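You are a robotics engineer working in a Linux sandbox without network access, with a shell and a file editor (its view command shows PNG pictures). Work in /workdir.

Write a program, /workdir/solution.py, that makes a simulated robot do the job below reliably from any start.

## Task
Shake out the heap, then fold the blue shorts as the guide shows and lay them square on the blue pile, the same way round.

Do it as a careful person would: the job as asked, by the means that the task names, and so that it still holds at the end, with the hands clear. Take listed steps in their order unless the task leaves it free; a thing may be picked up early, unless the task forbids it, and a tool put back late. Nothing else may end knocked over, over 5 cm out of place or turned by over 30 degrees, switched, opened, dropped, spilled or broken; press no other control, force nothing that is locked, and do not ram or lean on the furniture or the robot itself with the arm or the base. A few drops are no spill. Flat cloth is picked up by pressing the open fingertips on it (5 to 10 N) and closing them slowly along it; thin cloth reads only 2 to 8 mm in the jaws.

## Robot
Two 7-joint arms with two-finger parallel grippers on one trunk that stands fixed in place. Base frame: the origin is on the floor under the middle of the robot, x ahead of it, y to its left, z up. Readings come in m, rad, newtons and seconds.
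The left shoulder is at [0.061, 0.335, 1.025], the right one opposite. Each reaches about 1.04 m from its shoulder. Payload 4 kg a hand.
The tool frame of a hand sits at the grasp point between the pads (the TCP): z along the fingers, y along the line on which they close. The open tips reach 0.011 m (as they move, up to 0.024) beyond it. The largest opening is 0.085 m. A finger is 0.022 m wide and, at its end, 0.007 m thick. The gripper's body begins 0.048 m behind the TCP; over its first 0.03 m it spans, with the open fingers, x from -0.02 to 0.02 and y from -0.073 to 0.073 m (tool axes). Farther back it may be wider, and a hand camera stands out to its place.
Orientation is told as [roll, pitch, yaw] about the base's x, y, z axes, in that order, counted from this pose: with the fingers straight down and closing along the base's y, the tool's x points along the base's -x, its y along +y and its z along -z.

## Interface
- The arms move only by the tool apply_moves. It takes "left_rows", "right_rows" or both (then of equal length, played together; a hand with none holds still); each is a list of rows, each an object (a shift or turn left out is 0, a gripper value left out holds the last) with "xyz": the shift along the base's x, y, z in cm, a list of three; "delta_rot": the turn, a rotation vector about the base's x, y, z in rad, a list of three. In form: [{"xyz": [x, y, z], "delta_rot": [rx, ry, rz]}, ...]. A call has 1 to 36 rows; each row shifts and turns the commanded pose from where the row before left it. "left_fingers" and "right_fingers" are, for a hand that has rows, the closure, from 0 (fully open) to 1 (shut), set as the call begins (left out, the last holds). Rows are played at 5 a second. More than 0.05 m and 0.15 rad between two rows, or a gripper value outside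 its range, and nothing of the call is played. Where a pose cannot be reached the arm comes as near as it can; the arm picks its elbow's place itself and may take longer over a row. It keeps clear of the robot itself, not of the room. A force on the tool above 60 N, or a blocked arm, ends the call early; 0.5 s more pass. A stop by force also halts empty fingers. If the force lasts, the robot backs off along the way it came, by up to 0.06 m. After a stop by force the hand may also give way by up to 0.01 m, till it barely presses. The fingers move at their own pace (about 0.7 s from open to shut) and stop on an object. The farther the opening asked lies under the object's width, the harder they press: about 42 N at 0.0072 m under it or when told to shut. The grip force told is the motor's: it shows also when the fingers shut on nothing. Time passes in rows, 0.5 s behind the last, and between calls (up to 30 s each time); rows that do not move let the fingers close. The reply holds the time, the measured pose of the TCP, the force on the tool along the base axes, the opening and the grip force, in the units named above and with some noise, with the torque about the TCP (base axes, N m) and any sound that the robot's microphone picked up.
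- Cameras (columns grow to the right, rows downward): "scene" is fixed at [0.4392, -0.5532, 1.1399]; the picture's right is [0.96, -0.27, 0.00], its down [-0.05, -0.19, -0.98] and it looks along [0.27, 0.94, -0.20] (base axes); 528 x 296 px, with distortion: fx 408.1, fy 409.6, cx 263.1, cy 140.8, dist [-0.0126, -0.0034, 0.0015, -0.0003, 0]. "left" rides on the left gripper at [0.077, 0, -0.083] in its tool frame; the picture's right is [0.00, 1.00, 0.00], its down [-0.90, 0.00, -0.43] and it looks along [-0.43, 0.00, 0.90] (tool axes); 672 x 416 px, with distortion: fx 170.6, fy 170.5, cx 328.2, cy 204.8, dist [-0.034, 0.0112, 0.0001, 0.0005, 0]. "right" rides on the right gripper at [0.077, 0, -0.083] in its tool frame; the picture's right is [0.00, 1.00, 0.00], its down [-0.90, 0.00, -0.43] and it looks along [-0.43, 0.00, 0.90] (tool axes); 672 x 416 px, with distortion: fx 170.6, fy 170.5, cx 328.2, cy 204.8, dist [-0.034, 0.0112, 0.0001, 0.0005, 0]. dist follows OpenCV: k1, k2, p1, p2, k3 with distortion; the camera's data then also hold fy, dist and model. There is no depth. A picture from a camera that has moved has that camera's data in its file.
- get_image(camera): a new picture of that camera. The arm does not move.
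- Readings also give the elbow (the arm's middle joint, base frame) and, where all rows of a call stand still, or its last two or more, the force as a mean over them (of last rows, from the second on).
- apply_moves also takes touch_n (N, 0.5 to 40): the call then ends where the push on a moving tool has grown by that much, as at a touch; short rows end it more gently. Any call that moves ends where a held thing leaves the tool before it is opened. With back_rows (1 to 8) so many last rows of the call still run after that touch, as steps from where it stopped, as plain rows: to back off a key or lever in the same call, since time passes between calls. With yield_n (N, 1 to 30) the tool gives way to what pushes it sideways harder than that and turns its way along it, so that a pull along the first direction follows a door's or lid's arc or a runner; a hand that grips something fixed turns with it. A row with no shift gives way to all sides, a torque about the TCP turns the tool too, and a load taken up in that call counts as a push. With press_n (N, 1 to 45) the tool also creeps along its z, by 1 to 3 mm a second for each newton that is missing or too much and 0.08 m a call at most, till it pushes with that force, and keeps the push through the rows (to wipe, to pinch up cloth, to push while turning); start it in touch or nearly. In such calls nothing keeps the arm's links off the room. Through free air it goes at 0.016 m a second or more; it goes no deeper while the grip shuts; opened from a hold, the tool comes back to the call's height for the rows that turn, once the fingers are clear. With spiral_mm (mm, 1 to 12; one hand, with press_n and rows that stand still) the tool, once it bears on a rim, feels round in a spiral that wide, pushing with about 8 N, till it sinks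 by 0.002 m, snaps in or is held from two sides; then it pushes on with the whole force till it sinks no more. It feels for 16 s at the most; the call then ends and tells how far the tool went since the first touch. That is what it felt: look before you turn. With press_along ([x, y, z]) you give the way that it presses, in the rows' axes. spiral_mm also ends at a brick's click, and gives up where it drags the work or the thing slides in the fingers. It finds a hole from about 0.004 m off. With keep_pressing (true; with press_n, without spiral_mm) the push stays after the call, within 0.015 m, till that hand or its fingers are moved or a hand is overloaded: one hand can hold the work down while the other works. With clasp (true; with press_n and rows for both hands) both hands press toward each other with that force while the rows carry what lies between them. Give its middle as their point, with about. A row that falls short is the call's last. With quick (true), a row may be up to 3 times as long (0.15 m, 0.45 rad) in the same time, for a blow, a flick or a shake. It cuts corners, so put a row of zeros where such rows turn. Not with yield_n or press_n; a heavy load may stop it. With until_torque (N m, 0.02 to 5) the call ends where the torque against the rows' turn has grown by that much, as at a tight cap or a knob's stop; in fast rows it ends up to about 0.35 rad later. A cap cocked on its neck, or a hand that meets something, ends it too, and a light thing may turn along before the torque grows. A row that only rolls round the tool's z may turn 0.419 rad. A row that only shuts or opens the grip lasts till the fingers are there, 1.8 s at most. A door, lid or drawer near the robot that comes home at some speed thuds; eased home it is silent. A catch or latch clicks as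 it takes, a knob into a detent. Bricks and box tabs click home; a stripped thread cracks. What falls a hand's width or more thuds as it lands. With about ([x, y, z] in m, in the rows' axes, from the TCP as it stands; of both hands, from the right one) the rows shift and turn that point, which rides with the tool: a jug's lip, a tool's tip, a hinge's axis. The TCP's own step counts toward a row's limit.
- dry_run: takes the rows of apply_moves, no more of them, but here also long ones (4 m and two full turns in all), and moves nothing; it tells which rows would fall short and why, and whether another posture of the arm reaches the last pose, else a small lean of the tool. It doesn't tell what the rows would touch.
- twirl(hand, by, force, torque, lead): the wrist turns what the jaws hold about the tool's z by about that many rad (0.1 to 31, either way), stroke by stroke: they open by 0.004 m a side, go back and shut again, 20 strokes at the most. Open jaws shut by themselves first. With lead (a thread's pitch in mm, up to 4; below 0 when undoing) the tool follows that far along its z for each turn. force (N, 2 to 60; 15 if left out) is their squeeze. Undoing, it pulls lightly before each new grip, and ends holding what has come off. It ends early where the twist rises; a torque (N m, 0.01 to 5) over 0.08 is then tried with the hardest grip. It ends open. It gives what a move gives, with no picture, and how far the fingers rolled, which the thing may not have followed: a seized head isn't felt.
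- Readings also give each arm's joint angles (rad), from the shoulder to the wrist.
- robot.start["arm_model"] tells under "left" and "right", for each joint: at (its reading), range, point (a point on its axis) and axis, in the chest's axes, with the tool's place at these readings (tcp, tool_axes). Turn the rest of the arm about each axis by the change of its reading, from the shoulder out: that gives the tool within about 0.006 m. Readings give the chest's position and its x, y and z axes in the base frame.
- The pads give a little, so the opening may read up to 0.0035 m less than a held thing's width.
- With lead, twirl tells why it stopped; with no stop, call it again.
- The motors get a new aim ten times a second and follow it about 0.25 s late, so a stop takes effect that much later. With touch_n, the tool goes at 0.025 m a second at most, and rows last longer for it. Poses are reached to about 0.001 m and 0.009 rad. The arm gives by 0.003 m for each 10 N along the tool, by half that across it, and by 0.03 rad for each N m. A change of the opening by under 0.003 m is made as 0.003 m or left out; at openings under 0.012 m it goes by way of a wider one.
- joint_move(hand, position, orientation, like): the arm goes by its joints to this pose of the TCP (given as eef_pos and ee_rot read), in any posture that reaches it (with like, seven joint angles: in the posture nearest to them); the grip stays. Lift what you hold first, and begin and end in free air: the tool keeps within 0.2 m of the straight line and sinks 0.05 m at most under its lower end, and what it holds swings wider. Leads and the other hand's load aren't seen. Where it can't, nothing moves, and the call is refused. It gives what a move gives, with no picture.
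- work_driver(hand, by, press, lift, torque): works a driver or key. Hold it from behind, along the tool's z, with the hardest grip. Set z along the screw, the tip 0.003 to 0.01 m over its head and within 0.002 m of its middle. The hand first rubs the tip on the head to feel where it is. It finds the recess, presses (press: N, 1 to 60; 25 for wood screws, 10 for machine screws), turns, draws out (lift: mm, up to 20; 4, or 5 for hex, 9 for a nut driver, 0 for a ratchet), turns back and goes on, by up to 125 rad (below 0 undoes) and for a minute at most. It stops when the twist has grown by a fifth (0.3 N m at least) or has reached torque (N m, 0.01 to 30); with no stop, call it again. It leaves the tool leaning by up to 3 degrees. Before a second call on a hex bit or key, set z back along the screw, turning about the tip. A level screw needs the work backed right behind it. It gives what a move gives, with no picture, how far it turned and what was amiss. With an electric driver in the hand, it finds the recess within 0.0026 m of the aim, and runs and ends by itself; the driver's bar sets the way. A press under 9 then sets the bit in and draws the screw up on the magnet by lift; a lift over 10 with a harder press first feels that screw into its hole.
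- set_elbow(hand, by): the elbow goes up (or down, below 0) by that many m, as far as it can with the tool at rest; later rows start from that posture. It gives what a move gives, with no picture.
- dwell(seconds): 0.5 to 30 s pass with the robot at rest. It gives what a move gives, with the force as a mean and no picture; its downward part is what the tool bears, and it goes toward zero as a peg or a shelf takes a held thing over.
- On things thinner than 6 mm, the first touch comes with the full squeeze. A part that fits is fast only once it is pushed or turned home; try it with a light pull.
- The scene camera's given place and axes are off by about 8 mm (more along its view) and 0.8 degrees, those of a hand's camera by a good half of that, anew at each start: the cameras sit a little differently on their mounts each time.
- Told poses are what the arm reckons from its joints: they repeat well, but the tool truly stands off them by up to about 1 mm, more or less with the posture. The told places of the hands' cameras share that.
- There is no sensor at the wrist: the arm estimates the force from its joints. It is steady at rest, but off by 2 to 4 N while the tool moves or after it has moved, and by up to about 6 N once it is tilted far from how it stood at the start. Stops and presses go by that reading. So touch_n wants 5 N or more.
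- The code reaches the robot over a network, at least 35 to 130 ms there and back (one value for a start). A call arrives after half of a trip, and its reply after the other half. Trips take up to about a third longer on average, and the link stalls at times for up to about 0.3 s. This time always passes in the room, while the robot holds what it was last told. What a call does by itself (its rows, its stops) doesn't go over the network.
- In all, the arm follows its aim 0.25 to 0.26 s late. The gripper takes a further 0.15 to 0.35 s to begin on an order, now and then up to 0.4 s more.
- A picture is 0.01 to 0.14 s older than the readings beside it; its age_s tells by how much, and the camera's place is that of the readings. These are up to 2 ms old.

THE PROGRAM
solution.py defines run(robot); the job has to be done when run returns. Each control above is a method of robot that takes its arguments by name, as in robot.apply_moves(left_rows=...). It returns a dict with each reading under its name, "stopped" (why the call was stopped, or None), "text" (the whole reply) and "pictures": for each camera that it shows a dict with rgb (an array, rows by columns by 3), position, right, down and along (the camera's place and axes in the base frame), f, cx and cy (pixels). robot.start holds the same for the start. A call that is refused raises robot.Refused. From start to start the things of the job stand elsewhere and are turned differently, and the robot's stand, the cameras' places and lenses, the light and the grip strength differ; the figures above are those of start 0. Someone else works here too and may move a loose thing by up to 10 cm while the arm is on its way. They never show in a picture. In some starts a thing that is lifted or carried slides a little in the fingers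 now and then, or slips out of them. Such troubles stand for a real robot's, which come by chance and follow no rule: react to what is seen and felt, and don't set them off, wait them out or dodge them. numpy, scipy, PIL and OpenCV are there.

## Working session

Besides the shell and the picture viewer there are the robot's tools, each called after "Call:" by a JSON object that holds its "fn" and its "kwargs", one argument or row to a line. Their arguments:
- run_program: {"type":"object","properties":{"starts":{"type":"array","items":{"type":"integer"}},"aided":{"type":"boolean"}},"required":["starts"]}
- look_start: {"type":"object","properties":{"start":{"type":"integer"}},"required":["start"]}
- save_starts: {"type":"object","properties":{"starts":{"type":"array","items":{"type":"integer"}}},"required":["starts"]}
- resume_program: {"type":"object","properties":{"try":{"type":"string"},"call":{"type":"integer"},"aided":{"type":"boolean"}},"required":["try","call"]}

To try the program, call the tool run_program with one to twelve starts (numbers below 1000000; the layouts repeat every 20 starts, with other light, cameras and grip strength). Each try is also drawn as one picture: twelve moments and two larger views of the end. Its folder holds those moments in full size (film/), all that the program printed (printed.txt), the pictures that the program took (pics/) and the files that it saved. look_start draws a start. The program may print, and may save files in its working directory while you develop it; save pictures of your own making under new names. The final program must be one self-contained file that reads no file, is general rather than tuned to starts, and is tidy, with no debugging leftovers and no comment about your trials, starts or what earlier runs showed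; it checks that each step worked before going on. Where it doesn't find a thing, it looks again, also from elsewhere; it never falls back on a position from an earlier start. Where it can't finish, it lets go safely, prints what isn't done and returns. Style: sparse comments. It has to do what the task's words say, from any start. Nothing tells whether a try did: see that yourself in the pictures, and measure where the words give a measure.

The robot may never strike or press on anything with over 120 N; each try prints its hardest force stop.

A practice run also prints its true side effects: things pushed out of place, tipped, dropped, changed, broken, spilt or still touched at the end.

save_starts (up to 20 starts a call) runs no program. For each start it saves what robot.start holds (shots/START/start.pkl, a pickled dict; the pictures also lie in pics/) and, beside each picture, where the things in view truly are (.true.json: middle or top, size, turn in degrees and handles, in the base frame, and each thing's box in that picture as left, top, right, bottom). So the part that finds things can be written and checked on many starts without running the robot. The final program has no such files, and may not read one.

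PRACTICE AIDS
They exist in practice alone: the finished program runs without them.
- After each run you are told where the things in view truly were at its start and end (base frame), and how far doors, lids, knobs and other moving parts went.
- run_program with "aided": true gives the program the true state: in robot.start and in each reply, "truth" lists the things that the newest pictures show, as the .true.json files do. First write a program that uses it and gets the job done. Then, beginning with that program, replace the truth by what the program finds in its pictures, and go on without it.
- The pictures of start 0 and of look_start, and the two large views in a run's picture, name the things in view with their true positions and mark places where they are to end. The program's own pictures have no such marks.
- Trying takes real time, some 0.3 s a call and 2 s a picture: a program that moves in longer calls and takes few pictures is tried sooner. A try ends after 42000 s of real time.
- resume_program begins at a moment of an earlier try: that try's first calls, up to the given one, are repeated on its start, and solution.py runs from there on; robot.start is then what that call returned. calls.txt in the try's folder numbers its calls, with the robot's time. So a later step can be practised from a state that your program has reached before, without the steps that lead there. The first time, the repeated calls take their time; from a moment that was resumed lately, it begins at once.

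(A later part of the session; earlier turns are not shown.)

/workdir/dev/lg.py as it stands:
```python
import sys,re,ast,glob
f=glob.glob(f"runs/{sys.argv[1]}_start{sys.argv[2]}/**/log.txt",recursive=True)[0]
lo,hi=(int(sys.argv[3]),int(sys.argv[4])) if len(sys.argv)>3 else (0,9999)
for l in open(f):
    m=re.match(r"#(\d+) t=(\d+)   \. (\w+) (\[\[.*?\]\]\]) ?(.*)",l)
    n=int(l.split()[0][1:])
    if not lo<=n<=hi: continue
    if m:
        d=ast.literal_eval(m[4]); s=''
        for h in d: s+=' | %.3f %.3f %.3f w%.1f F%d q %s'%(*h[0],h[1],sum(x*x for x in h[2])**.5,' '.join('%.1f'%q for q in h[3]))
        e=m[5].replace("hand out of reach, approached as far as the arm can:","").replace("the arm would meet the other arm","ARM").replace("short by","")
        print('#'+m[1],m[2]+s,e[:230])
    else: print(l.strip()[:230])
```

Call:
{"fn": "run_program", "kwargs": {
  "starts": [0,1,2,3,4,5,10,19],
  "aided": true
}}

```text
start 0: the program ran to its end; ended at 58 s after 26 calls; force stops 0; side effects: none; picture: runs/024_start0/film.png
truly, at the start (base frame, m): blue shorts middle [0.641, 0.435, 0.767], its own corners (two of the hem, then the upper outer ends) [[0.619, 0.484, 0.736], [0.604, 0.354, 0.736], [0.617, 0.365, 0.763], [0.591, 0.42, 0.737]], the middle of its top edge [0.672, 0.358, 0.803], 21% lying open; folded blue shorts middle [0.688, -0.013, 0.759], turned -66.0 degrees; folded blue shorts middle [0.669, -0.005, 0.743], turned -67.0 degrees
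truly, at the end (base frame, m): blue shorts middle [0.641, 0.435, 0.767], its own corners (two of the hem, then the upper outer ends) [[0.619, 0.484, 0.736], [0.604, 0.354, 0.736], [0.617, 0.365, 0.763], [0.591, 0.42, 0.737]], the middle of its top edge [0.672, 0.358, 0.803], 21% lying open; folded blue shorts middle [0.688, -0.013, 0.759], turned -66.0 degrees; folded blue shorts middle [0.669, -0.005, 0.743], turned -67.0 degrees
#0 t=0 0 {'finish': 1.0, 'gap1': 0.05, 'left': 0.025}
@25(0.21)
@47(0.21)
#26 t=58 TROUBLE fold1 a hand did not get to the cloth
Traceback (most recent call last):
  File "solution.py", line 953, in run
    held = nxt.args[0]
           ^^^^^^^^
AttributeError: 'NoneType' object has no attribute 'args'

start 1: the program ran to its end; ended at 56 s after 26 calls; force stops 0; side effects: none; picture: runs/024_start1/film.png
truly, at the start (base frame, m): blue shorts middle [0.641, 0.435, 0.767], its own corners (two of the hem, then the upper outer ends) [[0.62, 0.484, 0.736], [0.604, 0.354, 0.736], [0.617, 0.365, 0.763], [0.591, 0.42, 0.737]], the middle of its top edge [0.672, 0.358, 0.803], 21% lying open; folded blue shorts middle [0.639, -0.03, 0.759], turned -91.0 degrees; folded blue shorts middle [0.628, -0.035, 0.743], turned -92.0 degrees
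truly, at the end (base frame, m): blue shorts middle [0.641, 0.435, 0.767], its own corners (two of the hem, then the upper outer ends) [[0.62, 0.484, 0.736], [0.604, 0.354, 0.736], [0.617, 0.365, 0.763], [0.591, 0.42, 0.737]], the middle of its top edge [0.672, 0.358, 0.803], 21% lying open; folded blue shorts middle [0.639, -0.03, 0.759], turned -91.0 degrees; folded blue shorts middle [0.628, -0.035, 0.743], turned -92.0 degrees
#0 t=0 1 {'finish': 1.45, 'gap1': 0.05, 'left': 0.025}
@25(0.21)
@46(0.21)
#26 t=56 TROUBLE fold1 a hand did not get to the cloth
Traceback (most recent call last):
  File "solution.py", line 953, in run
    held = nxt.args[0]
           ^^^^^^^^
AttributeError: 'NoneType' object has no attribute 'args'

start 2: the program ran to its end; ended at 57 s after 26 calls; force stops 0; side effects: none; picture: runs/024_start2/film.png
truly, at the start (base frame, m): blue shorts middle [0.641, 0.435, 0.767], its own corners (two of the hem, then the upper outer ends) [[0.62, 0.484, 0.736], [0.604, 0.354, 0.736], [0.617, 0.365, 0.763], [0.591, 0.42, 0.737]], the middle of its top edge [0.672, 0.358, 0.803], 21% lying open; folded blue shorts middle [0.668, 0.08, 0.759], turned -83.0 degrees; folded blue shorts middle [0.659, 0.079, 0.743], turned -84.0 degrees
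truly, at the end (base frame, m): blue shorts middle [0.641, 0.435, 0.767], its own corners (two of the hem, then the upper outer ends) [[0.62, 0.484, 0.736], [0.604, 0.354, 0.736], [0.617, 0.365, 0.763], [0.591, 0.42, 0.737]], the middle of its top edge [0.672, 0.358, 0.803], 21% lying open; folded blue shorts middle [0.668, 0.08, 0.759], turned -83.0 degrees; folded blue shorts middle [0.659, 0.079, 0.743], turned -84.0 degrees
#0 t=0 2 {'finish': 1.0, 'gap1': 0.05, 'left': 0.025}
@24(0.21)
@45(0.21)
#26 t=57 TROUBLE fold1 a hand did not get to the cloth
Traceback (most recent call last):
  File "solution.py", line 953, in run
    held = nxt.args[0]
           ^^^^^^^^
AttributeError: 'NoneType' object has no attribute 'args'

start 3: the program ran to its end; ended at 56 s after 26 calls; force stops 0; side effects: none; picture: runs/024_start3/film.png
truly, at the start (base frame, m): blue shorts middle [0.641, 0.435, 0.767], its own corners (two of the hem, then the upper outer ends) [[0.619, 0.484, 0.736], [0.604, 0.354, 0.736], [0.617, 0.365, 0.763], [0.591, 0.42, 0.737]], the middle of its top edge [0.672, 0.358, 0.803], 21% lying open; folded blue shorts middle [0.653, -0.045, 0.759], turned -97.0 degrees; folded blue shorts middle [0.642, -0.041, 0.743], turned -98.0 degrees
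truly, at the end (base frame, m): blue shorts middle [0.641, 0.435, 0.767], its own corners (two of the hem, then the upper outer ends) [[0.619, 0.484, 0.736], [0.604, 0.354, 0.736], [0.617, 0.365, 0.763], [0.591, 0.42, 0.737]], the middle of its top edge [0.672, 0.358, 0.803], 21% lying open; folded blue shorts middle [0.653, -0.045, 0.759], turned -97.0 degrees; folded blue shorts middle [0.642, -0.041, 0.743], turned -98.0 degrees
#0 t=0 3 {'finish': 1.45, 'gap1': 0.05, 'left': 0.025}
@25(0.21)
@47(0.21)
#26 t=56 TROUBLE fold1 a hand did not get to the cloth
Traceback (most recent call last):
  File "solution.py", line 953, in run
    held = nxt.args[0]
           ^^^^^^^^
AttributeError: 'NoneType' object has no attribute 'args'

start 4: the program ran to its end; ended at 54 s after 26 calls; force stops 0; side effects: none; picture: runs/024_start4/film.png
truly, at the start (base frame, m): blue shorts middle [0.641, 0.435, 0.767], its own corners (two of the hem, then the upper outer ends) [[0.619, 0.484, 0.736], [0.604, 0.354, 0.736], [0.617, 0.365, 0.763], [0.591, 0.42, 0.737]], the middle of its top edge [0.672, 0.358, 0.803], 21% lying open; folded blue shorts middle [0.658, -0.049, 0.759], turned -99.0 degrees; folded blue shorts middle [0.649, -0.044, 0.743], turned -100.0 degrees
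truly, at the end (base frame, m): blue shorts middle [0.641, 0.435, 0.767], its own corners (two of the hem, then the upper outer ends) [[0.619, 0.484, 0.736], [0.604, 0.354, 0.736], [0.617, 0.365, 0.763], [0.591, 0.42, 0.737]], the middle of its top edge [0.672, 0.358, 0.803], 21% lying open; folded blue shorts middle [0.658, -0.049, 0.759], turned -99.0 degrees; folded blue shorts middle [0.649, -0.044, 0.743], turned -100.0 degrees
#0 t=0 4 {'finish': 1.0, 'gap1': 0.05, 'left': 0.025}
@25(0.21)
@45(0.21)
#26 t=54 TROUBLE fold1 a hand did not get to the cloth
Traceback (most recent call last):
  File "solution.py", line 953, in run
    held = nxt.args[0]
           ^^^^^^^^
AttributeError: 'NoneType' object has no attribute 'args'

start 5: the program ran to its end; ended at 56 s after 26 calls; force stops 0; side effects: none; picture: runs/024_start5/film.png
truly, at the start (base frame, m): blue shorts middle [0.641, 0.435, 0.767], its own corners (two of the hem, then the upper outer ends) [[0.619, 0.484, 0.736], [0.604, 0.354, 0.736], [0.617, 0.365, 0.763], [0.591, 0.42, 0.737]], the middle of its top edge [0.672, 0.358, 0.803], 21% lying open; folded blue shorts middle [0.667, 0.056, 0.759], turned -82.0 degrees; folded blue shorts middle [0.659, 0.055, 0.743], turned -83.0 degrees
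truly, at the end (base frame, m): blue shorts middle [0.641, 0.435, 0.767], its own corners (two of the hem, then the upper outer ends) [[0.619, 0.484, 0.736], [0.604, 0.354, 0.736], [0.617, 0.365, 0.763], [0.591, 0.42, 0.737]], the middle of its top edge [0.672, 0.358, 0.803], 21% lying open; folded blue shorts middle [0.667, 0.056, 0.759], turned -82.0 degrees; folded blue shorts middle [0.659, 0.055, 0.743], turned -83.0 degrees
#0 t=0 5 {'finish': 1.45, 'gap1': 0.05, 'left': 0.025}
@24(0.21)
@46(0.21)
#26 t=56 TROUBLE fold1 a hand did not get to the cloth
Traceback (most recent call last):
  File "solution.py", line 953, in run
    held = nxt.args[0]
           ^^^^^^^^
AttributeError: 'NoneType' object has no attribute 'args'

start 10: the program ran to its end; ended at 55 s after 26 calls; force stops 0; side effects: none; picture: runs/024_start10/film.png
truly, at the start (base frame, m): blue shorts middle [0.641, 0.435, 0.767], its own corners (two of the hem, then the upper outer ends) [[0.62, 0.484, 0.736], [0.604, 0.354, 0.736], [0.617, 0.365, 0.763], [0.591, 0.42, 0.737]], the middle of its top edge [0.672, 0.358, 0.803], 21% lying open; folded blue shorts middle [0.664, -0.012, 0.759], turned -76.0 degrees; folded blue shorts middle [0.653, -0.009, 0.743], turned -77.0 degrees
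truly, at the end (base frame, m): blue shorts middle [0.641, 0.435, 0.767], its own corners (two of the hem, then the upper outer ends) [[0.62, 0.484, 0.736], [0.604, 0.354, 0.736], [0.617, 0.365, 0.763], [0.591, 0.42, 0.737]], the middle of its top edge [0.672, 0.358, 0.803], 21% lying open; folded blue shorts middle [0.664, -0.012, 0.759], turned -76.0 degrees; folded blue shorts middle [0.653, -0.009, 0.743], turned -77.0 degrees
#0 t=0 10 {'finish': 1.0, 'gap1': 0.05, 'left': 0.025}
@24(0.21)
@45(0.21)
#26 t=55 TROUBLE fold1 a hand did not get to the cloth
Traceback (most recent call last):
  File "solution.py", line 953, in run
    held = nxt.args[0]
           ^^^^^^^^
AttributeError: 'NoneType' object has no attribute 'args'

start 19: the program ran to its end; ended at 56 s after 26 calls; force stops 0; side effects: none; picture: runs/024_start19/film.png
truly, at the start (base frame, m): blue shorts middle [0.641, 0.435, 0.767], its own corners (two of the hem, then the upper outer ends) [[0.619, 0.484, 0.736], [0.604, 0.354, 0.736], [0.617, 0.365, 0.763], [0.591, 0.42, 0.737]], the middle of its top edge [0.672, 0.358, 0.803], 21% lying open; folded blue shorts middle [0.659, 0.049, 0.759], turned -99.0 degrees; folded blue shorts middle [0.65, 0.054, 0.743], turned -100.0 degrees
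truly, at the end (base frame, m): blue shorts middle [0.641, 0.435, 0.767], its own corners (two of the hem, then the upper outer ends) [[0.619, 0.484, 0.736], [0.604, 0.354, 0.736], [0.617, 0.365, 0.763], [0.591, 0.42, 0.737]], the middle of its top edge [0.672, 0.358, 0.803], 21% lying open; folded blue shorts middle [0.659, 0.049, 0.759], turned -99.0 degrees; folded blue shorts middle [0.65, 0.054, 0.743], turned -100.0 degrees
#0 t=0 19 {'finish': 1.45, 'gap1': 0.05, 'left': 0.025}
@24(0.21)
@46(0.21)
#26 t=56 TROUBLE fold1 a hand did not get to the cloth
Traceback (most recent call last):
  File "solution.py", line 953, in run
    held = nxt.args[0]
           ^^^^^^^^
AttributeError: 'NoneType' object has no attribute 'args'
```

```bash
cd /workdir; python3 dev/lg.py 024 1 10 30; wc -l src/*.py; cat dev/mk.sh dev/mkx.sh
```

```text
#10 28 | 0.526 -0.255 0.765 w45.2 F2 q 0.7 1.3 -0.6 0.6 0.5 1.1 0.5 | 0.557 -0.578 0.763 w45.2 F2 q -0.1 1.0 0.7 1.5 -0.7 1.0 -0.5 
#11 29 | 0.526 -0.255 0.766 w45.2 F2 q 0.7 1.3 -0.6 0.6 0.5 1.1 0.5 | 0.557 -0.578 0.764 w45.2 F2 q -0.1 1.0 0.7 1.5 -0.7 1.0 -0.5 
#12 31 | 0.526 -0.255 0.766 w0.0 F2 q 0.7 1.3 -0.6 0.6 0.5 1.1 0.5 | 0.557 -0.578 0.764 w0.0 F2 q -0.1 1.0 0.7 1.5 -0.7 1.0 -0.5 
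#13 41 | 0.489 -0.200 0.767 w0.0 F1 q 0.7 1.2 -0.6 0.7 0.6 1.3 0.5 | 0.490 -0.526 0.767 w0.0 F1 q 0.0 0.9 0.7 1.8 -0.8 0.8 -0.5 
#14 42 | 0.490 -0.199 0.766 w44.7 F0 q 0.7 1.2 -0.6 0.7 0.6 1.3 0.5 | 0.490 -0.526 0.767 w45.2 F1 q 0.0 0.9 0.7 1.8 -0.8 0.8 -0.5 
#15 44 | 0.489 -0.200 0.883 w44.7 F3 q 0.7 1.1 -0.6 0.6 0.5 1.5 0.5 | 0.489 -0.527 0.882 w45.5 F1 q 0.1 0.7 0.9 1.7 -0.6 1.1 -0.6 
#16 46 | 0.540 0.007 1.159 w84.8 F2 q 0.6 0.6 -0.0 0.7 0.1 1.7 -0.6 | 0.540 -0.420 1.160 w85.3 F1 q 0.2 0.3 0.6 1.2 -0.2 1.5 0.4 
#17 t=46 pile p3 [0.64, -0.023, -0.028] 1.0
#17 t=46     true [[[0.639, -0.03, 0.759], -91.0], [[0.628, -0.035, 0.743], -92.0]]
#18 t=46 survey p4 0.076
#18 t=46     true [[0.62, 0.484, 0.736], [0.604, 0.354, 0.736], [0.617, 0.365, 0.763], [0.591, 0.42, 0.737]] [0.672, 0.358, 0.803] 0.21 0.844
#18 t=46 ===== fold1
#19 48 | 0.540 0.007 1.159 w84.8 F3 q 0.6 0.6 -0.0 0.7 0.1 1.7 -0.6 | 0.782 -0.375 0.766 w85.3 F1 q 0.1 1.1 0.5 1.1 -0.6 0.8 0.4 
#20 49 | 0.540 0.007 1.159 w84.8 F3 q 0.6 0.6 -0.0 0.7 0.1 1.7 -0.6 | 0.782 -0.375 0.767 w85.3 F1 q 0.1 1.1 0.5 1.1 -0.6 0.8 0.4 
#21 51 | 0.540 0.007 1.159 w84.8 F3 q 0.6 0.6 -0.0 0.7 0.1 1.7 -0.6 | 0.782 -0.375 0.766 w44.5 F1 q 0.1 1.1 0.5 1.1 -0.6 0.8 0.4 
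#22 52 | 0.540 0.007 1.159 w84.8 F3 q 0.6 0.6 -0.0 0.7 0.1 1.7 -0.6 | 0.783 -0.374 0.801 w44.5 F0 q 0.1 1.0 0.5 1.1 -0.6 0.8 0.4 
#23 t=52 closed p5
#23 t=52     true [[0.62, 0.484, 0.736], [0.604, 0.354, 0.736], [0.617, 0.365, 0.763], [0.591, 0.42, 0.737]] [0.672, 0.358, 0.803] 0.21 0.844
#23 t=52 fold1 p5 {'left': [0.479, -0.375], 'right': [0.883, -0.375]} {'left': 0.05, 'right': 0.073} 0.0 [[-0.138, 1.098], [0.001, 0.309]]
#23 t=52     true [[0.62, 0.484, 0.736], [0.604, 0.354, 0.736], [0.617, 0.365, 0.763], [0.591, 0.42, 0.737]] [0.672, 0.358, 0.803] 0.21 0.844
#24 54 | 0.493 -0.259 0.922 w49.5 F1 q 1.2 0.9 0.1 1.0 0.5 0.9 -1.3 | 0.862 -0.375 0.818 w73.5 F1 q 0.1 1.1 0.4 1.0 -0.6 0.7 0.4 ['left  row 5 (row 5: ARM;  0.069 m and 0.087 rad)']
#25 55 | 0.493 -0.260 0.921 w49.5 F2 q 1.2 0.9 0.1 1.0 0.5 0.9 -1.3 | 0.865 -0.376 0.812 w73.5 F1 q 0.1 1.1 0.4 1.0 -0.6 0.7 0.4 ['left  row 1 (row 1: ARM;  0.035 m and 0.035 rad)']
#26 56 | 0.493 -0.261 0.920 w49.5 F1 q 1.2 0.9 0.1 1.0 0.5 0.9 -1.3 | 0.866 -0.375 0.807 w73.5 F2 q 0.1 1.1 0.4 1.0 -0.6 0.7 0.4 ['left  row 1 (row 1: ARM;  0.017 m and 0.017 rad)']
#26 t=56 TROUBLE fold1 a hand did not get to the cloth
   71 src/a_base.py
  218 src/b_see.py
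  216 src/c_arm.py
  340 src/d_job.py
   16 src/e_run.py
   68 src/y_dbg.py
   18 src/z_cal.py
   47 src/z_dry.py
   33 src/z_exp.py
   63 src/z_pin.py
   31 src/z_reach.py
 1121 total
cat src/a_base.py src/b_see.py src/c_arm.py src/d_job.py src/y_dbg.py src/z_exp.py > solution.py
cat src/a_base.py src/b_see.py src/c_arm.py src/d_job.py src/y_dbg.py src/$1.py > solution.py
python3 -c "compile(open('solution.py').read(),'s','exec')"
```

```bash
cd /workdir; cat src/a_base.py src/c_arm.py
```

```text
"""Shakes out a heap of shorts, folds them as the guide shows and lays them on their pile."""
import re
from functools import partial

import cv2
import numpy as np
from scipy.ndimage import gaussian_filter1d, map_coordinates, maximum_filter1d
from scipy.spatial.transform import Rotation

HANDS = ("left", "right")
OTHER = {"left": "right", "right": "left"}
SIDE = {"left": 1.0, "right": -1.0}
TABLE, PILE_TOP = 0.735, 0.767
NEAR_EDGE, RIGHT_EDGE = 0.43, -0.74
OPENING = 0.085

# A folded pair seen from above: x toward the waistband, y toward the centre seam.
FOLD_X, BAND_X = -0.139, 0.134
FOLDED = np.array([[-0.139, 0.155], [0.135, 0.160], [0.132, -0.034], [0.095, -0.036], [0.065, -0.054],
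                   [0.058, -0.136], [0.04, -0.153], [-0.11, -0.142], [-0.142, -0.122]])
# Leg on leg: x from the waistband toward the hems, y from the centre seam toward the side.
HALVED = np.array([[0, 0], [0.003, 0.186], [0.04, 0.195], [0.1, 0.228], [0.18, 0.256], [0.28, 0.268], [0.32, 0.283],
                   [0.457, 0.288], [0.452, 0.042], [0.3, 0.02], [0.268, 0]])
BAND_WIDTH, FOLD_LINE = 0.038, 0.254


class Trouble(Exception):
    """A step did not work."""


def vec(*a):
    return np.array(a, float)


def norm(v):
    return np.linalg.norm(v, axis=-1)


def unit(v):
    return np.asarray(v, float) / (norm(v)[..., None] + 1e-12)


def way(angle):
    return np.stack([np.cos(angle), np.sin(angle)], -1)


def heading(v):
    return float(np.arctan2(v[1], v[0]))


def left_of(v):
    return np.stack([-v[..., 1], v[..., 0]], -1)


def wrap(angle):
    return (angle + np.pi) % (2 * np.pi) - np.pi


def at(xy, z):
    return vec(xy[0], xy[1], z)


def place(points, pose):
    x = way(pose[2])
    return np.asarray(points, float) @ np.array([x, left_of(x)]) + pose[:2]


def local(points, pose):
    x = way(pose[2])
    return (np.asarray(points, float) - pose[:2]) @ np.array([x, left_of(x)]).T


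# ---------------------------------------------------------------- moving

DOWN = np.diag([-1.0, 1.0, -1.0])
UPPER_ARM, FOREARM, HAND, FINGERTIP = 0.421, 0.314, 0.31, 0.02
CAMERA = vec(0.077, 0, -0.083)


def shoulder(hand):
    return vec(0.06, 0.335 * SIDE[hand], 1.025)


def azimuth(hand, point):
    return heading(point[:2] - shoulder(hand)[:2])


def tipped(lean):
    """The turn that swings hanging fingers toward lean by its length."""
    return Rotation.from_rotvec([lean[1], -lean[0], 0]).as_matrix()


def tool(yaw, lean=(0, 0)):
    """Fingers down, the camera's side toward yaw, then tipped toward lean."""
    c, s = way(yaw)
    return tipped(lean) @ np.array([[c, s, 0], [s, -c, 0], [0, 0, -1]])


def tip_pose(tip, axes):
    return tip - FINGERTIP * axes[:, 2], axes


def overreach(hand, tip, axes):
    wrist = tip - (HAND + FINGERTIP) * axes[:, 2] - shoulder(hand)
    length, flat = norm(wrist), norm(wrist[:2])
    cosine = (length ** 2 + FOREARM ** 2 - UPPER_ARM ** 2) / (2 * length * FOREARM)
    pitch = np.arctan2(wrist[2], flat) - np.arccos(np.clip(cosine, -1, 1))
    forearm = at(wrist[:2] / flat * np.cos(pitch), np.sin(pitch))
    return max(0, length - 0.705) + 0.1 * max(0, np.arccos(np.clip(forearm @ axes[:, 2], -1, 1)) - 1.8)


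def carry(hand, tip, yaw=None, lean=(0, 0)):
    """The pose with the fingertips at tip, tipped outward as far as the reach needs."""
    outward = azimuth(hand, tip)
    options = [tool(outward if yaw is None else yaw, lean + extra * way(outward)) for extra in np.arange(0, 2, 0.04)]
    return tip_pose(tip, min(options, key=lambda axes: overreach(hand, tip, axes)))


def touch(hand, spot, closing, least_tilt=0.0, strictness=1.0):
    """The pose with both fingertips level on spot, closing as nearly along closing as the reach allows.

    Returns the pose, its yaw and its cost."""
    outward, best = azimuth(hand, spot), None
    for yaw in outward + np.arange(-1.6, 1.61, 0.025):
        askew = abs(wrap(2 * (yaw + np.pi / 2 - heading(closing)))) / 2
        for tilt in np.arange(least_tilt, 1.05, 0.04):
            axes = tool(yaw, tilt * way(yaw))
            short = overreach(hand, spot, axes)
            cost = strictness * askew + tilt ** 2 + 100 * short + 0.05 * abs(yaw - outward)
            if best is None or cost < best[2]:
                best = (spot - FINGERTIP * axes[:, 2] + at(0.01 * tilt * way(yaw), 0.011 * np.sin(tilt)), axes), yaw, cost
            if not short:
                break
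    return best


def station(y):
    return vec(0.54, y, 1.16), tool(0, (0.2, 0))


def raised(poses, dz):
    return {hand: (p + vec(0, 0, dz), axes) for hand, (p, axes) in poses.items()}


def both(value):
    return dict.fromkeys(HANDS, value)


def shaken(poses, times, depth=0.11):
    return [dict(leg, step=0.14) for _ in range(times) for leg in (raised(poses, -depth), poses)]


class Arms:
    def __init__(self, robot):
        self.robot, self.now = robot, robot.start
        self.holding = set()
        self.camera_error = both(np.zeros(3))

    def pose(self, hand):
        axes = Rotation.from_euler("xyz", self.now[hand + "_ee_rot"]).as_matrix() @ DOWN
        return np.array(self.now[hand + "_eef_pos"], float), axes

    def tip(self, hand):
        p, axes = self.pose(hand)
        return p + FINGERTIP * axes[:, 2]

    def width(self, hand):
        return self.now[hand + "_gripper_width"]

    def has_cloth(self, hand):
        return 0.0008 < self.width(hand) < 0.035

    def look(self, hand, z=TABLE + 0.005, shots=1):
        pics = [self.robot.get_image(camera=hand)["pictures"][hand] for _ in range(shots)]
        return View(pics, z, self.pose(hand)[1] @ self.camera_error[hand])

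    def calibrate(self, hand, turn=1.1):
        """Turns the camera on the spot above the pile: what the pile seems to shift by is the camera's own error."""
        views = []
        for yaw in (turn * SIDE[hand], -turn * SIDE[hand]):
            axes = tool(yaw, 0.15 * way(yaw))
            self.follow([{hand: (vec(0.58, 0.07 * SIDE[hand], 1.18) - axes @ CAMERA, axes)}, {"rows": 3}])
            views.append(self.look(hand, PILE_TOP))
        shift = shift_between(*views)
        if shift is None or norm(shift) > 0.035:
            return False
        error = left_of(shift) / (2 * np.sin(turn * SIDE[hand]))
        self.camera_error[hand] = self.camera_error[hand] + at(error, 0) @ tool(0, (0.15, 0))
        return True

    def send(self, **args):
        try:
            self.now = self.robot.apply_moves(**args)
        except self.robot.Refused as refusal:
            raise Trouble(str(refusal))
        lost = {hand for hand in self.holding if not self.has_cloth(hand)}
        self.holding -= lost
        if lost:
            raise Trouble("the cloth left the fingers")
        stopped = self.now["stopped"]
        if stopped and "touch_n" not in args and "left the tool" not in stopped:
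            raise Trouble(stopped)
        return not stopped

    def follow(self, legs, step=0.09, gaps=None):
        """Plays legs of {hand: pose}; a leg may name its own longest step or least number of rows.

        Returns how far a hand ended from its goal."""
        legs = [leg for leg in legs if leg]
        gaps = {**dict.fromkeys(self.holding, 0.0), **(gaps or {})}
        fingers = {hand + "_fingers": 1 - gap / OPENING for hand, gap in gaps.items()}
        goals = {hand: leg[hand] for leg in legs for hand in HANDS if hand in leg}
        while legs:
            here, rows, ends = {hand: self.pose(hand) for hand in {*goals, *gaps}}, [], []
            for leg in legs:
                moves, n = {}, leg.get("rows", 1)
                for hand, (p0, axes0) in here.items():
                    p1, axes1 = here[hand] = leg.get(hand, here[hand])
                    shift, turn = moves[hand] = p1 - p0, Rotation.from_matrix(axes1 @ axes0.T).as_rotvec()
                    n = max(n, int(np.ceil(max(norm(shift) / leg.get("step", step), norm(turn) / 0.3) - 0.02)))
                if len(rows) + n > 36:
                    break
                rows += n * [{hand: {"xyz": (100 * shift / n).tolist(), "delta_rot": (turn / n).tolist()}
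                              for hand, (shift, turn) in moves.items()}]
                ends.append(len(rows))
            played = self.send(quick=True, **fingers, **{hand + "_rows": [row[hand] for row in rows] for hand in here})
            cut = re.search(r"(?:stopped in|out of reach.*?) row (\d+)", self.now["text"])
            legs = legs[played + np.searchsorted(ends, int(cut[1]) if cut else len(rows)):]
        return max((norm(self.pose(hand)[0] - p) for hand, (p, _) in goals.items()), default=0.0)

    def grip(self, gaps, rows=1, **args):
        for hand, gap in gaps.items():
            args.update({hand + "_rows": [{}] * rows, hand + "_fingers": 1 - gap / OPENING})
        self.send(**args) or self.send(**args)

    def press(self, gaps, force, rows=1):
        self.grip(gaps, rows, press_n=force, press_along=[0, 0, -1])

    def bear_on(self, poses, gaps, force):
        """Sets the open fingertips down and presses till they sink no more."""
        legs = [raised(poses, 0.055), dict(raised(poses, 0.018), step=0.04), dict(poses, step=0.018)]
        if self.follow(legs, gaps=gaps) > 0.02:
            raise Trouble("a hand did not get to the cloth")
        for _ in range(4):
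            before = vec(*(self.tip(hand)[2] for hand in poses))
            self.press(gaps, force, rows=3)
            if max(before - [self.tip(hand)[2] for hand in poses]) < 0.004:
                break

    def pinch(self, poses, gaps, force=8):
        """Presses the open fingertips on the cloth and closes them along it."""
        self.bear_on(poses, gaps, force)
        self.press(dict.fromkeys(poses, 0.0), force)
        self.holding |= {hand for hand in poses if self.has_cloth(hand)}
        if not self.holding >= set(poses):
            raise Trouble("a pinch caught no cloth")

    def tauten(self, span):
        """Draws the hands apart to span, or till the cloth pulls; returns the span that leaves it just slack."""
        apart = self.tip("left") - self.tip("right")
        n = int(min(span - norm(apart), 0.14) / 0.01)
        if n > 0:
            self.send(touch_n=5, **{h + "_rows": [{"xyz": (0.5 * SIDE[h] * unit(apart)).tolist()}] * n for h in HANDS})
        return norm(self.tip("left") - self.tip("right")) - 0.008

    def let_go(self, gaps, force=0):
        """Opens the fingers, with a force so as to spread the pinch out again; returns the legs that draw them clear."""
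        self.holding -= set(gaps)
        self.press(gaps, force) if force else self.grip(gaps)
        back = {hand: (p - 0.025 * axes[:, 2], axes) for hand in gaps for p, axes in [self.pose(hand)]}
        return [dict(raised(back, 0.005), step=0.02), raised(back, 0.09)]

    def is_tangled(self, hand):
        q = self.now[hand + "_joint angles"]
        return abs(q[2]) > 1.3 or abs(q[4]) > 1.5 or abs(q[6]) > 2.0

    def untangle(self, hand, pose):
        """Brings an empty hand to pose in the arm's plain posture."""
        swing = SIDE[hand] * azimuth(hand, pose[0])
        try:
            self.now = self.robot.joint_move(
                hand=hand, position=pose[0].tolist(), like=[-swing, 0.35, 0, 1.2, 0, 1.4, swing],
                orientation=Rotation.from_matrix(pose[1] @ DOWN).as_euler("xyz").tolist())
        except self.robot.Refused:
            twist = SIDE[hand] * self.now[hand + "_joint angles"][6]
            self.follow([{hand: (pose[0], tool(-twist / 2))}, {hand: pose}])
```

```bash
cd /workdir; cat src/d_job.py
```

```text
# ---------------------------------------------------------------- the job

V = {}


class Job:
    """Each step acts, looks at what came of it and returns the step that is due next."""

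    def __init__(self, robot):
        self.arms = Arms(robot)
        self.pile = self.view = self.mask = None
        self.hangs = self.spreads = 0
        self.laid = 0
        self.lack = "the shorts are not on the pile"

    def note(self, *a):
        pass

    def find_pile(self, hand):
        for near in (self.pile, None):
            pose, fit = fit_pile(self.arms.look(hand, PILE_TOP - 0.007), near)
            self.note("pile", pose, fit)
            if fit > 0.6:
                self.pile = pose
                return True
        return False

    def look(self, hand, shots=1):
        self.view = self.arms.look(hand, shots=shots)
        self.mask = largest(self.view.blue & ~self.view.behind(self.pile) & (GRID[..., 0] < 1.0))
        return area(self.mask) > 0.012

    def stand_back(self, legs=()):
        self.arms.follow(legs)
        stations = {"left": station(self.pile[1] + 0.03), "right": station(-0.42)}
        self.arms.follow([stations, {"rows": 2}], gaps=both(OPENING))
        for hand in filter(self.arms.is_tangled, HANDS):
            self.arms.untangle(hand, stations[hand])

    def survey(self, legs=()):
        """Takes both hands up, and looks at the pile and at the table to the right of it."""
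        self.stand_back(legs)
        self.find_pile("left")
        found = self.look("right", shots=2)
        self.note("survey", area(self.mask))
        return found

    def spot(self, xy):
        on_pile = sample(fill(place(FOLDED, self.pile), 0.03), [xy])[0] > 0.5
        return at(xy, (PILE_TOP if on_pile else TABLE) + 0.004)

    def lane(self):
        """The middle of the free table to the right of the pile."""
        return np.clip(place(FOLDED, self.pile)[:, 1].min() - 0.28, -0.44, -0.36)

    def lifted(self):
        return {h: carry(h, self.arms.tip(h) + vec(0, 0, 0.12)) for h in HANDS if self.arms.tip(h)[2] < 0.88}

    def at_tip(self, hand, tip, inset, rise=0.0):
        direction = inward(self.mask, tip)
        return touch(hand, self.spot(tip + inset * direction) + vec(0, 0, rise), left_of(direction))[0]

    def begin(self):
        arms = self.arms
        arms.untangle("left", station(0.45))
        arms.untangle("right", station(0.0))
        for y in (0.0, -0.25, 0.12):
            arms.follow([{"right": station(y)}])
            if self.find_pile("right"):
                break
        else:
            raise Trouble("the pile is not to be seen")
        for hand in HANDS[::-1]:
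            arms.calibrate(hand) or arms.calibrate(hand, 0.9)
            arms.follow([{hand: station(0.42 * SIDE[hand])}])
        self.note("calib", arms.camera_error)
        return self.pick_up

    def recover(self):
        if self.pile is None:
            return self.begin
        if self.arms.holding:
            return self.shake_out
        return self.decide() if self.survey([self.lifted()]) else self.pick_up

    def pick_up(self):
        """Finds the shorts wherever they lie and takes them by an outer tip."""
        self.arms.follow([self.lifted(), {h: station(0.42 * SIDE[h]) for h in HANDS}], gaps=both(OPENING))
        for hand in HANDS:
            if self.look(hand) and SIDE[hand] * (GRID[self.mask].mean(0)[1] - self.pile[1]) > 0:
                points = GRID[self.mask]
                spokes = points - points.mean(0)
                far = norm(points - shoulder(hand)[:2]) > 0.95
                off_table = (points[:, 0] < NEAR_EDGE + 0.02) | (points[:, 1] < RIGHT_EDGE + 0.01)
                toward = unit(shoulder(OTHER[hand])[:2] - points.mean(0))
                return partial(self.take, hand, points[np.argmax(norm(spokes) + 0.5 * spokes @ toward - far - off_table)])
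        return self.take_off_pile

    def take(self, hand, tip):
        self.note("heap", hand, tip)
        self.arms.pinch({hand: self.at_tip(hand, tip, 0.028, rise=0.008)}, {hand: 0.05})
        return self.shake_out

    def take_off_pile(self):
        spot = at(place([0.1, 0.02], self.pile), PILE_TOP + 0.014)
        self.stand_back([self.lifted()])
        self.arms.follow([{"left": station(0.45)}])
        self.arms.pinch({"right": touch("right", spot, left_of(way(self.pile[2])))[0]}, {"right": 0.05})
        self.lack = "the shorts are not on the pile"
        return self.shake_out

    def trail(self, hand, length=1.0):
        """Shakes the shorts from one hand, draws them along the table and takes their far end in the other."""
        arms, free, side = self.arms, OTHER[hand], SIDE[hand]
        if free in arms.holding:
            arms.let_go({free: 0.06})
        here, y = arms.tip(hand)[:2], self.pile[1]
        over, start = vec(0.58, y + 0.33 * side), vec(0.52, y + 0.11 * side, 1.42)
        end = at(start + length * ((vec(0.72, 0.71, 0) if side > 0 else vec(0.88, -0.68, 0)) - start), 0.93 - 0.15 * (1 - length))
        hang = {hand: carry(hand, at(over, 1.5))}
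        rising = [{hand: carry(hand, at(here + k * (over - here), z))} for k, z in ((0.1, 1.25), (0.5, 1.47))]
        rising[0][free] = carry(free, vec(0.62, -0.62 * side, 1.12))
        arms.follow([self.lifted(), *rising, hang, *shaken(hang, 3), {hand: carry(hand, start)}, {"rows": 2},
                     *({hand: carry(hand, start + k * (end - start)), "step": 0.07} for k in (0.5, 1))], gaps={free: OPENING})
        eye = vec(0.46, y + 0.2 * side * length, 1.04), tool(0.6 * side, 0.5 * way(0.6 * side))
        for rise in (0.0, 0.08, 0.16):
            arms.follow([{hand: carry(hand, end + vec(0, 0, rise)), free: eye}])
            if self.look(free):
                tip = farthest(GRID[self.mask], unit(start - end)[:2])
                if not sample(self.view.behind(self.pile, 0.03), [tip])[0]:
                    break
        else:
            raise Trouble("the trailing end is not to be seen")
        self.note("trailed", tip, rise, length)
        if norm(tip - shoulder(free)[:2]) > 0.97 and length == 1.0:
            return self.trail(hand, 0.7)
        arms.pinch({free: self.at_tip(free, tip, 0.018)}, {free: 0.045})

    def shake_out(self):
        """Passes the shorts from hand to hand, each time by their lowest tip, and hangs them between the last two."""
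        arms = self.arms
        for hand in HANDS if "right" not in arms.holding else ["right"]:
            self.trail(hand)
        self.hangs = 0
        held = arms.tip("right")
        span = norm(held - arms.tip("left")) + 0.25 * (held[2] - TABLE) - 0.01
        return self.hang(span, {**self.lifted(), "right": carry("right", held + vec(-0.14, 0.06, 0.12))})

    def hang_by(self, tips):
        tips = dict(zip(HANDS, sorted(tips, key=lambda p: -p[1])))
        self.note("tips", tips)
        self.arms.pinch({h: self.at_tip(h, tips[h], 0.028) for h in HANDS}, both(0.05))
        return self.hang(norm(self.arms.tip("left") - self.arms.tip("right")), self.lifted())

    def hang(self, span, first):
        """Shakes the shorts between both hands and draws them up over the table's edge."""
        span, middle = np.clip(span, 0.35, 0.52), self.lane()
        self.hangs, self.spreads = self.hangs + 1, 0

        def pair(x, z, lean=0.4):
            return {h: carry(h, vec(x, middle + SIDE[h] * span / 2, z), lean=(lean, 0)) for h in HANDS}

        self.arms.follow([first, pair(0.56, 1.32), {"rows": 1}])
        span = self.arms.tauten(0.585)
        self.note("span", span)
        hang = pair(0.56, 1.32)
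        self.arms.follow([*shaken(hang, 3), pair(0.35, 1.25, 0.1), {"rows": 2}, pair(0.35, 0.99, 0.1)])
        self.arms.follow([pair(0.64, 0.96), pair(0.86, 0.775)], step=0.06)
        return self.decide() if self.survey(self.arms.let_go(both(0.04))) else self.pick_up

    def decide(self):
        """Tells from the look of the shorts what they need next."""
        points = GRID[self.mask]
        waist, corners, clear = find_waist(self.view, self.mask)
        if clear > 0.6:
            inner, tips = find_hems(self.mask, waist)
            ends = local(corners, waist)
            whole = np.ptp(ends[:, 1]) > 0.335 and np.ptp([0, *ends[:, 0]]) < 0.04
            self.note("waist", waist, clear, ends, whole, None if inner is None else local(inner, waist), local(tips, waist))
            if whole and self.spreads and self.lies_flat(waist, inner, tips):
                return partial(self.fold_legs, waist, inner)
            if whole and self.spreads < 3:
                return partial(self.spread, waist, corners)
            if not self.spreads:
                return partial(self.take, "right", corners[np.abs(ends[:, 1]).argmax()])
        elif self.spreads or np.mean(points[:, 0] < NEAR_EDGE + 0.012) > 0.012:
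            tips = [farthest(points, way(0.8 * side)) for side in (1, -1)]
        else:
            nearest = points[points[:, 0] < points[:, 0].min() + 0.06, 1].mean()
            side = 1 if 2 * nearest > points[:, 1].min() + points[:, 1].max() else -1
            tips = [farthest(points[points[:, 0] > NEAR_EDGE], vec(-1, 0.5 * side)), farthest(points, way(-1.0 * side))]
        self.note("nowaist", clear)
        if self.hangs >= 3 or area(self.mask) < 0.11 or norm(tips[0] - tips[1]) < 0.4:
            return self.pick_up
        return partial(self.hang_by, tips)

    def lies_flat(self, waist, inner, outer):
        if inner is None or norm(inner[0] - inner[1]) > 0.115:
            return False
        along, aside = local([*inner, *outer], waist).T
        return along[:2].min() > 0.405 and along[2:].min() > 0.415 and np.abs(aside[2:] - aside[:2]).min() > 0.21

    def spread(self, waist, corners):
        """Takes the waistband by its ends, shakes the shorts and lays them out with the legs pointing away."""
        arms = self.arms
        self.spreads += 1
        along, across = way(waist[2]), left_of(way(waist[2]))
        spots = {h: corner + 0.022 * along - SIDE[h] * 0.018 * across for h, corner in zip(HANDS, corners)}
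        arms.pinch({h: touch(h, self.spot(spots[h]), along)[0] for h in HANDS}, both(0.045), force=9)
        span = min(norm(spots["left"] - spots["right"]) + 0.003, 0.335)
        # As far to the left as the pile leaves room for the left hand, whose arm has to reach across.
        foot = outline(fill(place(FOLDED, self.pile)))
        middle = min([-0.335, *foot[foot[:, 0] < 0.535, 1] - 0.2])

        def pair(x, z, lean=0.5, **leg):
            return {**{h: carry(h, vec(x, middle + SIDE[h] * span / 2, z), -np.pi / 2, (lean, 0)) for h in HANDS}, **leg}

        hang = pair(0.6, 1.36)
        arms.follow([raised({h: arms.pose(h) for h in HANDS}, 0.06), pair(0.6, 1.1), hang, *shaken(hang, 2), pair(0.6, 1.3, rows=3),
                     pair(0.875, 1.25, rows=3), pair(0.875, 1.14, step=0.14), pair(0.68, 0.94, step=0.05),
                     pair(0.49, TABLE + 0.012, lean=0.0, step=0.04)])
        return self.decide() if self.survey(arms.let_go(both(0.045), force=4)) else self.pick_up

    def close_legs(self, hems, axis, by):
        """Draws the legs toward each other with the open fingers, from a place where these span the gap."""
        pose = {"right": touch("right", self.spot(hems - 0.12 * axis), left_of(axis), 0.3, 3)[0]}
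        self.arms.bear_on(pose, {"right": OPENING}, 8)
        self.arms.press({"right": max(OPENING - by / 1.35, 0.025)}, 8)
        self.arms.follow([dict(raised(pose, 0.04), step=0.03)])

    def fold_legs(self, waist, inner):
        """Lifts the shorts by their centre line, so that leg hangs on leg, and lays them down beside the pile."""
        arms = self.arms
        hems, apart = inner.mean(0), norm(inner[0] - inner[1])
        axis = unit(hems - waist[:2])
        if apart > 0.036:
            self.close_legs(hems, axis, apart - V["left"])
            apart = V["left"]
            self.note("closed")
        spots = {"left": waist[:2] + 0.024 * axis, "right": hems - 0.022 * axis}
        gaps = {"left": V["gap1"], "right": apart + 0.048}
        grips = {h: touch(h, self.spot(spots[h]), left_of(axis), tilt, 3) for h, tilt in zip(HANDS, (0.8, 0.55))}
        self.note("fold1", spots, gaps, heading(axis), [g[1:] for g in grips.values()])
        arms.pinch({h: g[0] for h, g in grips.items()}, gaps, force=9)
        if min(map(arms.width, HANDS)) < 0.003:
            return self.decide() if self.survey(arms.let_go(gaps, force=4)) else self.pick_up
        span = norm(spots["left"] - spots["right"]) + 0.004
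        begin, finish = heading(-axis) % (2 * np.pi), V["finish"]

        def line(tip, angle, hem_z, leans=(0.7, 0.55), **leg):
            hem = at(tip[:2] - np.sqrt(span ** 2 - (hem_z - tip[2]) ** 2) * way(angle), hem_z)
            done = np.clip((begin - angle) / (begin - finish), 0, 1)
            for h, p, lean in zip(HANDS, (tip, hem), leans):
                yaw = grips[h][1]
                leg[h] = carry(h, p, yaw + done * (finish - np.pi - yaw), lean * way(yaw + done * (finish - np.pi / 2 - yaw)))
            return leg

        if finish > 1.3:
            end, travel, swing, low = vec(0.505, -0.105), 0.38, 0.0, PILE_TOP + 0.018
        else:
            end = vec(0.595, min(place(FOLDED, self.pile)[:, 1].min() - 0.055, -0.15))
            travel, swing, low = min(1.02 - norm(end - shoulder("left")[:2]), 0.3), 0.24, TABLE + 0.02

        def landing(k, step=0.045, rise=0.0):
            tip = at(end + k * travel * way(finish - np.pi / 2), low + k * (TABLE + 0.185 - low) + 1.5 * rise)
            return line(tip, finish + swing * k, TABLE + 0.018 + 0.262 * k + rise, (0.6, 0.3), step=step)

        hang = line(vec(0.64, -0.16, 1.12), 1.95, 1.12)
        arms.follow([line(at(spots["left"] + vec(0, 0.05), 0.82), begin - 0.12, 0.87, step=0.05),
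                     line(vec(0.52, -0.21, 0.99), 2.7, 1.08), hang, *shaken(hang, 2, 0.06)])
        self.note("hang1")
        arms.follow([landing(0.93, 0.07, 0.07), landing(1, 0.04), {"rows": 1}, *map(landing, (0.5, 0))])
        held = vec(*place([0.024, gaps["left"] / 2 - 0.005], vec(*arms.tip("left")[:2], finish)), finish + np.pi)
        return partial(self.fold_onto_pile, held) if self.survey(arms.let_go(both(0.03))) else self.pick_up

    def fold_onto_pile(self, held, gap=0.075):
        """Lifts the halved shorts by the line of the second fold and lays them on the pile, waistband on top."""
        arms = self.arms
        found = find_fold(self.view, held, self.view.behind(self.pile, 0.005) | (GRID[..., 0] < 0.39))
        self.note("fold2", held, found, SIZES)
        if found is None:
            return self.pick_up
        held, ends = found
        across = unit(ends[0] - ends[1])
        spots = {"left": ends[0] - 0.03 * across, "right": ends[1] + 0.034 * across}
        left = norm(ends[0] - ends[1]) / 2 - 0.017
        lying = vec(*(spots["left"] - left * across), heading(-left_of(across)))
        arms.pinch({h: touch(h, self.spot(spots[h]), way(lying[2]), 0.0, 3)[0] for h in HANDS}, both(gap), force=10)
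        if min(map(arms.width, HANDS)) < 0.0055:
            found = self.survey(arms.let_go(both(gap), force=4))
            return partial(self.fold_onto_pile, held, OPENING) if found and gap < OPENING else self.pick_up
        span = norm(spots["left"] - spots["right"]) + 0.008

        def pair(pose, x, z, roll, **leg):
            yaw = pose[2] - np.pi / 2
            # The wrists stay before the middle of the trunk, where the elbows need to bend least.
            aslant = roll * np.clip(-3 * place([-0.4, 0], pose)[1], -0.2, 0.2)
            axes = tipped(roll * way(pose[2])) @ tool(yaw, aslant * way(yaw))
            for h, y in zip(HANDS, (left, left - span)):
                tip = at(place([x, y], pose), z)
                leg[h] = carry(h, tip, yaw, roll * way(pose[2])) if overreach(h, tip, axes) else tip_pose(tip, axes)
            return leg

        hang = pair(vec(0.66, -0.22, min(lying[2], 0.8)), 0.0, 1.08, 0.0)
        arms.follow([pair(lying, 0.02, 0.82, 0.0, step=0.04), pair(lying, 0.08, 0.97, 0.0), hang, *shaken(hang, 1, 0.05),
                     pair(self.pile, 0.1, 1.08, 0.3)], step=0.07)
        self.note("hang2", span, [arms.width(h) * 1000 for h in HANDS])
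        if min(map(arms.width, HANDS)) < 0.0048:
            raise Trouble("a leg dropped out of the fingers")
        x0, x1, z0, z1 = BAND_X + 0.04, FOLD_X + gap / 2 - 0.012, PILE_TOP + 0.235, PILE_TOP + 0.018
        miss = arms.follow([pair(self.pile, x0, z0 + 0.03, 0.3), {"rows": 2},
                            *(pair(self.pile, x0 + k * (x1 - x0), z0 + k * (z1 - z0), 0.3 + 0.72 * k) for k in (0, 0.5, 1))], step=0.035)
        self.note("laid2", miss)
        arms.let_go(both(0.028))
        self.laid += 1
        self.lack = "the shorts lie on the pile, but not neatly"
        arms.follow([pair(self.pile, x1 - 0.042, z1 + 0.006, 0.94, step=0.02), pair(self.pile, x1 - 0.03, z1 + 0.1, 0.6),
                     pair(self.pile, x1 + 0.05, z1 + 0.16, 0.1)])
        return self.smooth

    def inspect(self):
        self.stand_back([self.lifted()])
        out, band = judge(self.arms.look("left", PILE_TOP + 0.006, shots=2), self.pile)
        self.note("placed", out, band)
        return out[::2].max(), band

    def smooth(self):
        """Pats down what the pinches left standing, and checks the result."""
        arms = self.arms
        pats = (([0.122, 0.146], [0.035, -0.135]), ([-0.122, 0.13], [0.124, -0.022]), ([-0.04, 0.135], [0.124, 0.002]),
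                ([0.035, 0.14], [-0.122, -0.115]), ([-0.122, 0.05], [-0.04, -0.12]))
        arms.follow([{h: carry(h, at(place([-0.05, 0.15 * SIDE[h]], self.pile), 0.93)) for h in HANDS}], gaps=both(0.0))
        for spots in pats:
            poses = {h: carry(h, at(place(p, self.pile), PILE_TOP + 0.012), None, 0.35 * way(-1.2 * SIDE[h])) for h, p in zip(HANDS, spots)}
            arms.follow([raised(poses, 0.06), dict(poses, step=0.025), {"rows": 2}, dict(raised(poses, 0.06), step=0.04)])
        out, band = self.inspect()
        if out < 0.02 and band > 0.5:
            self.lack = None
        return self.take_off_pile if self.lack and self.laid < 3 else None
```

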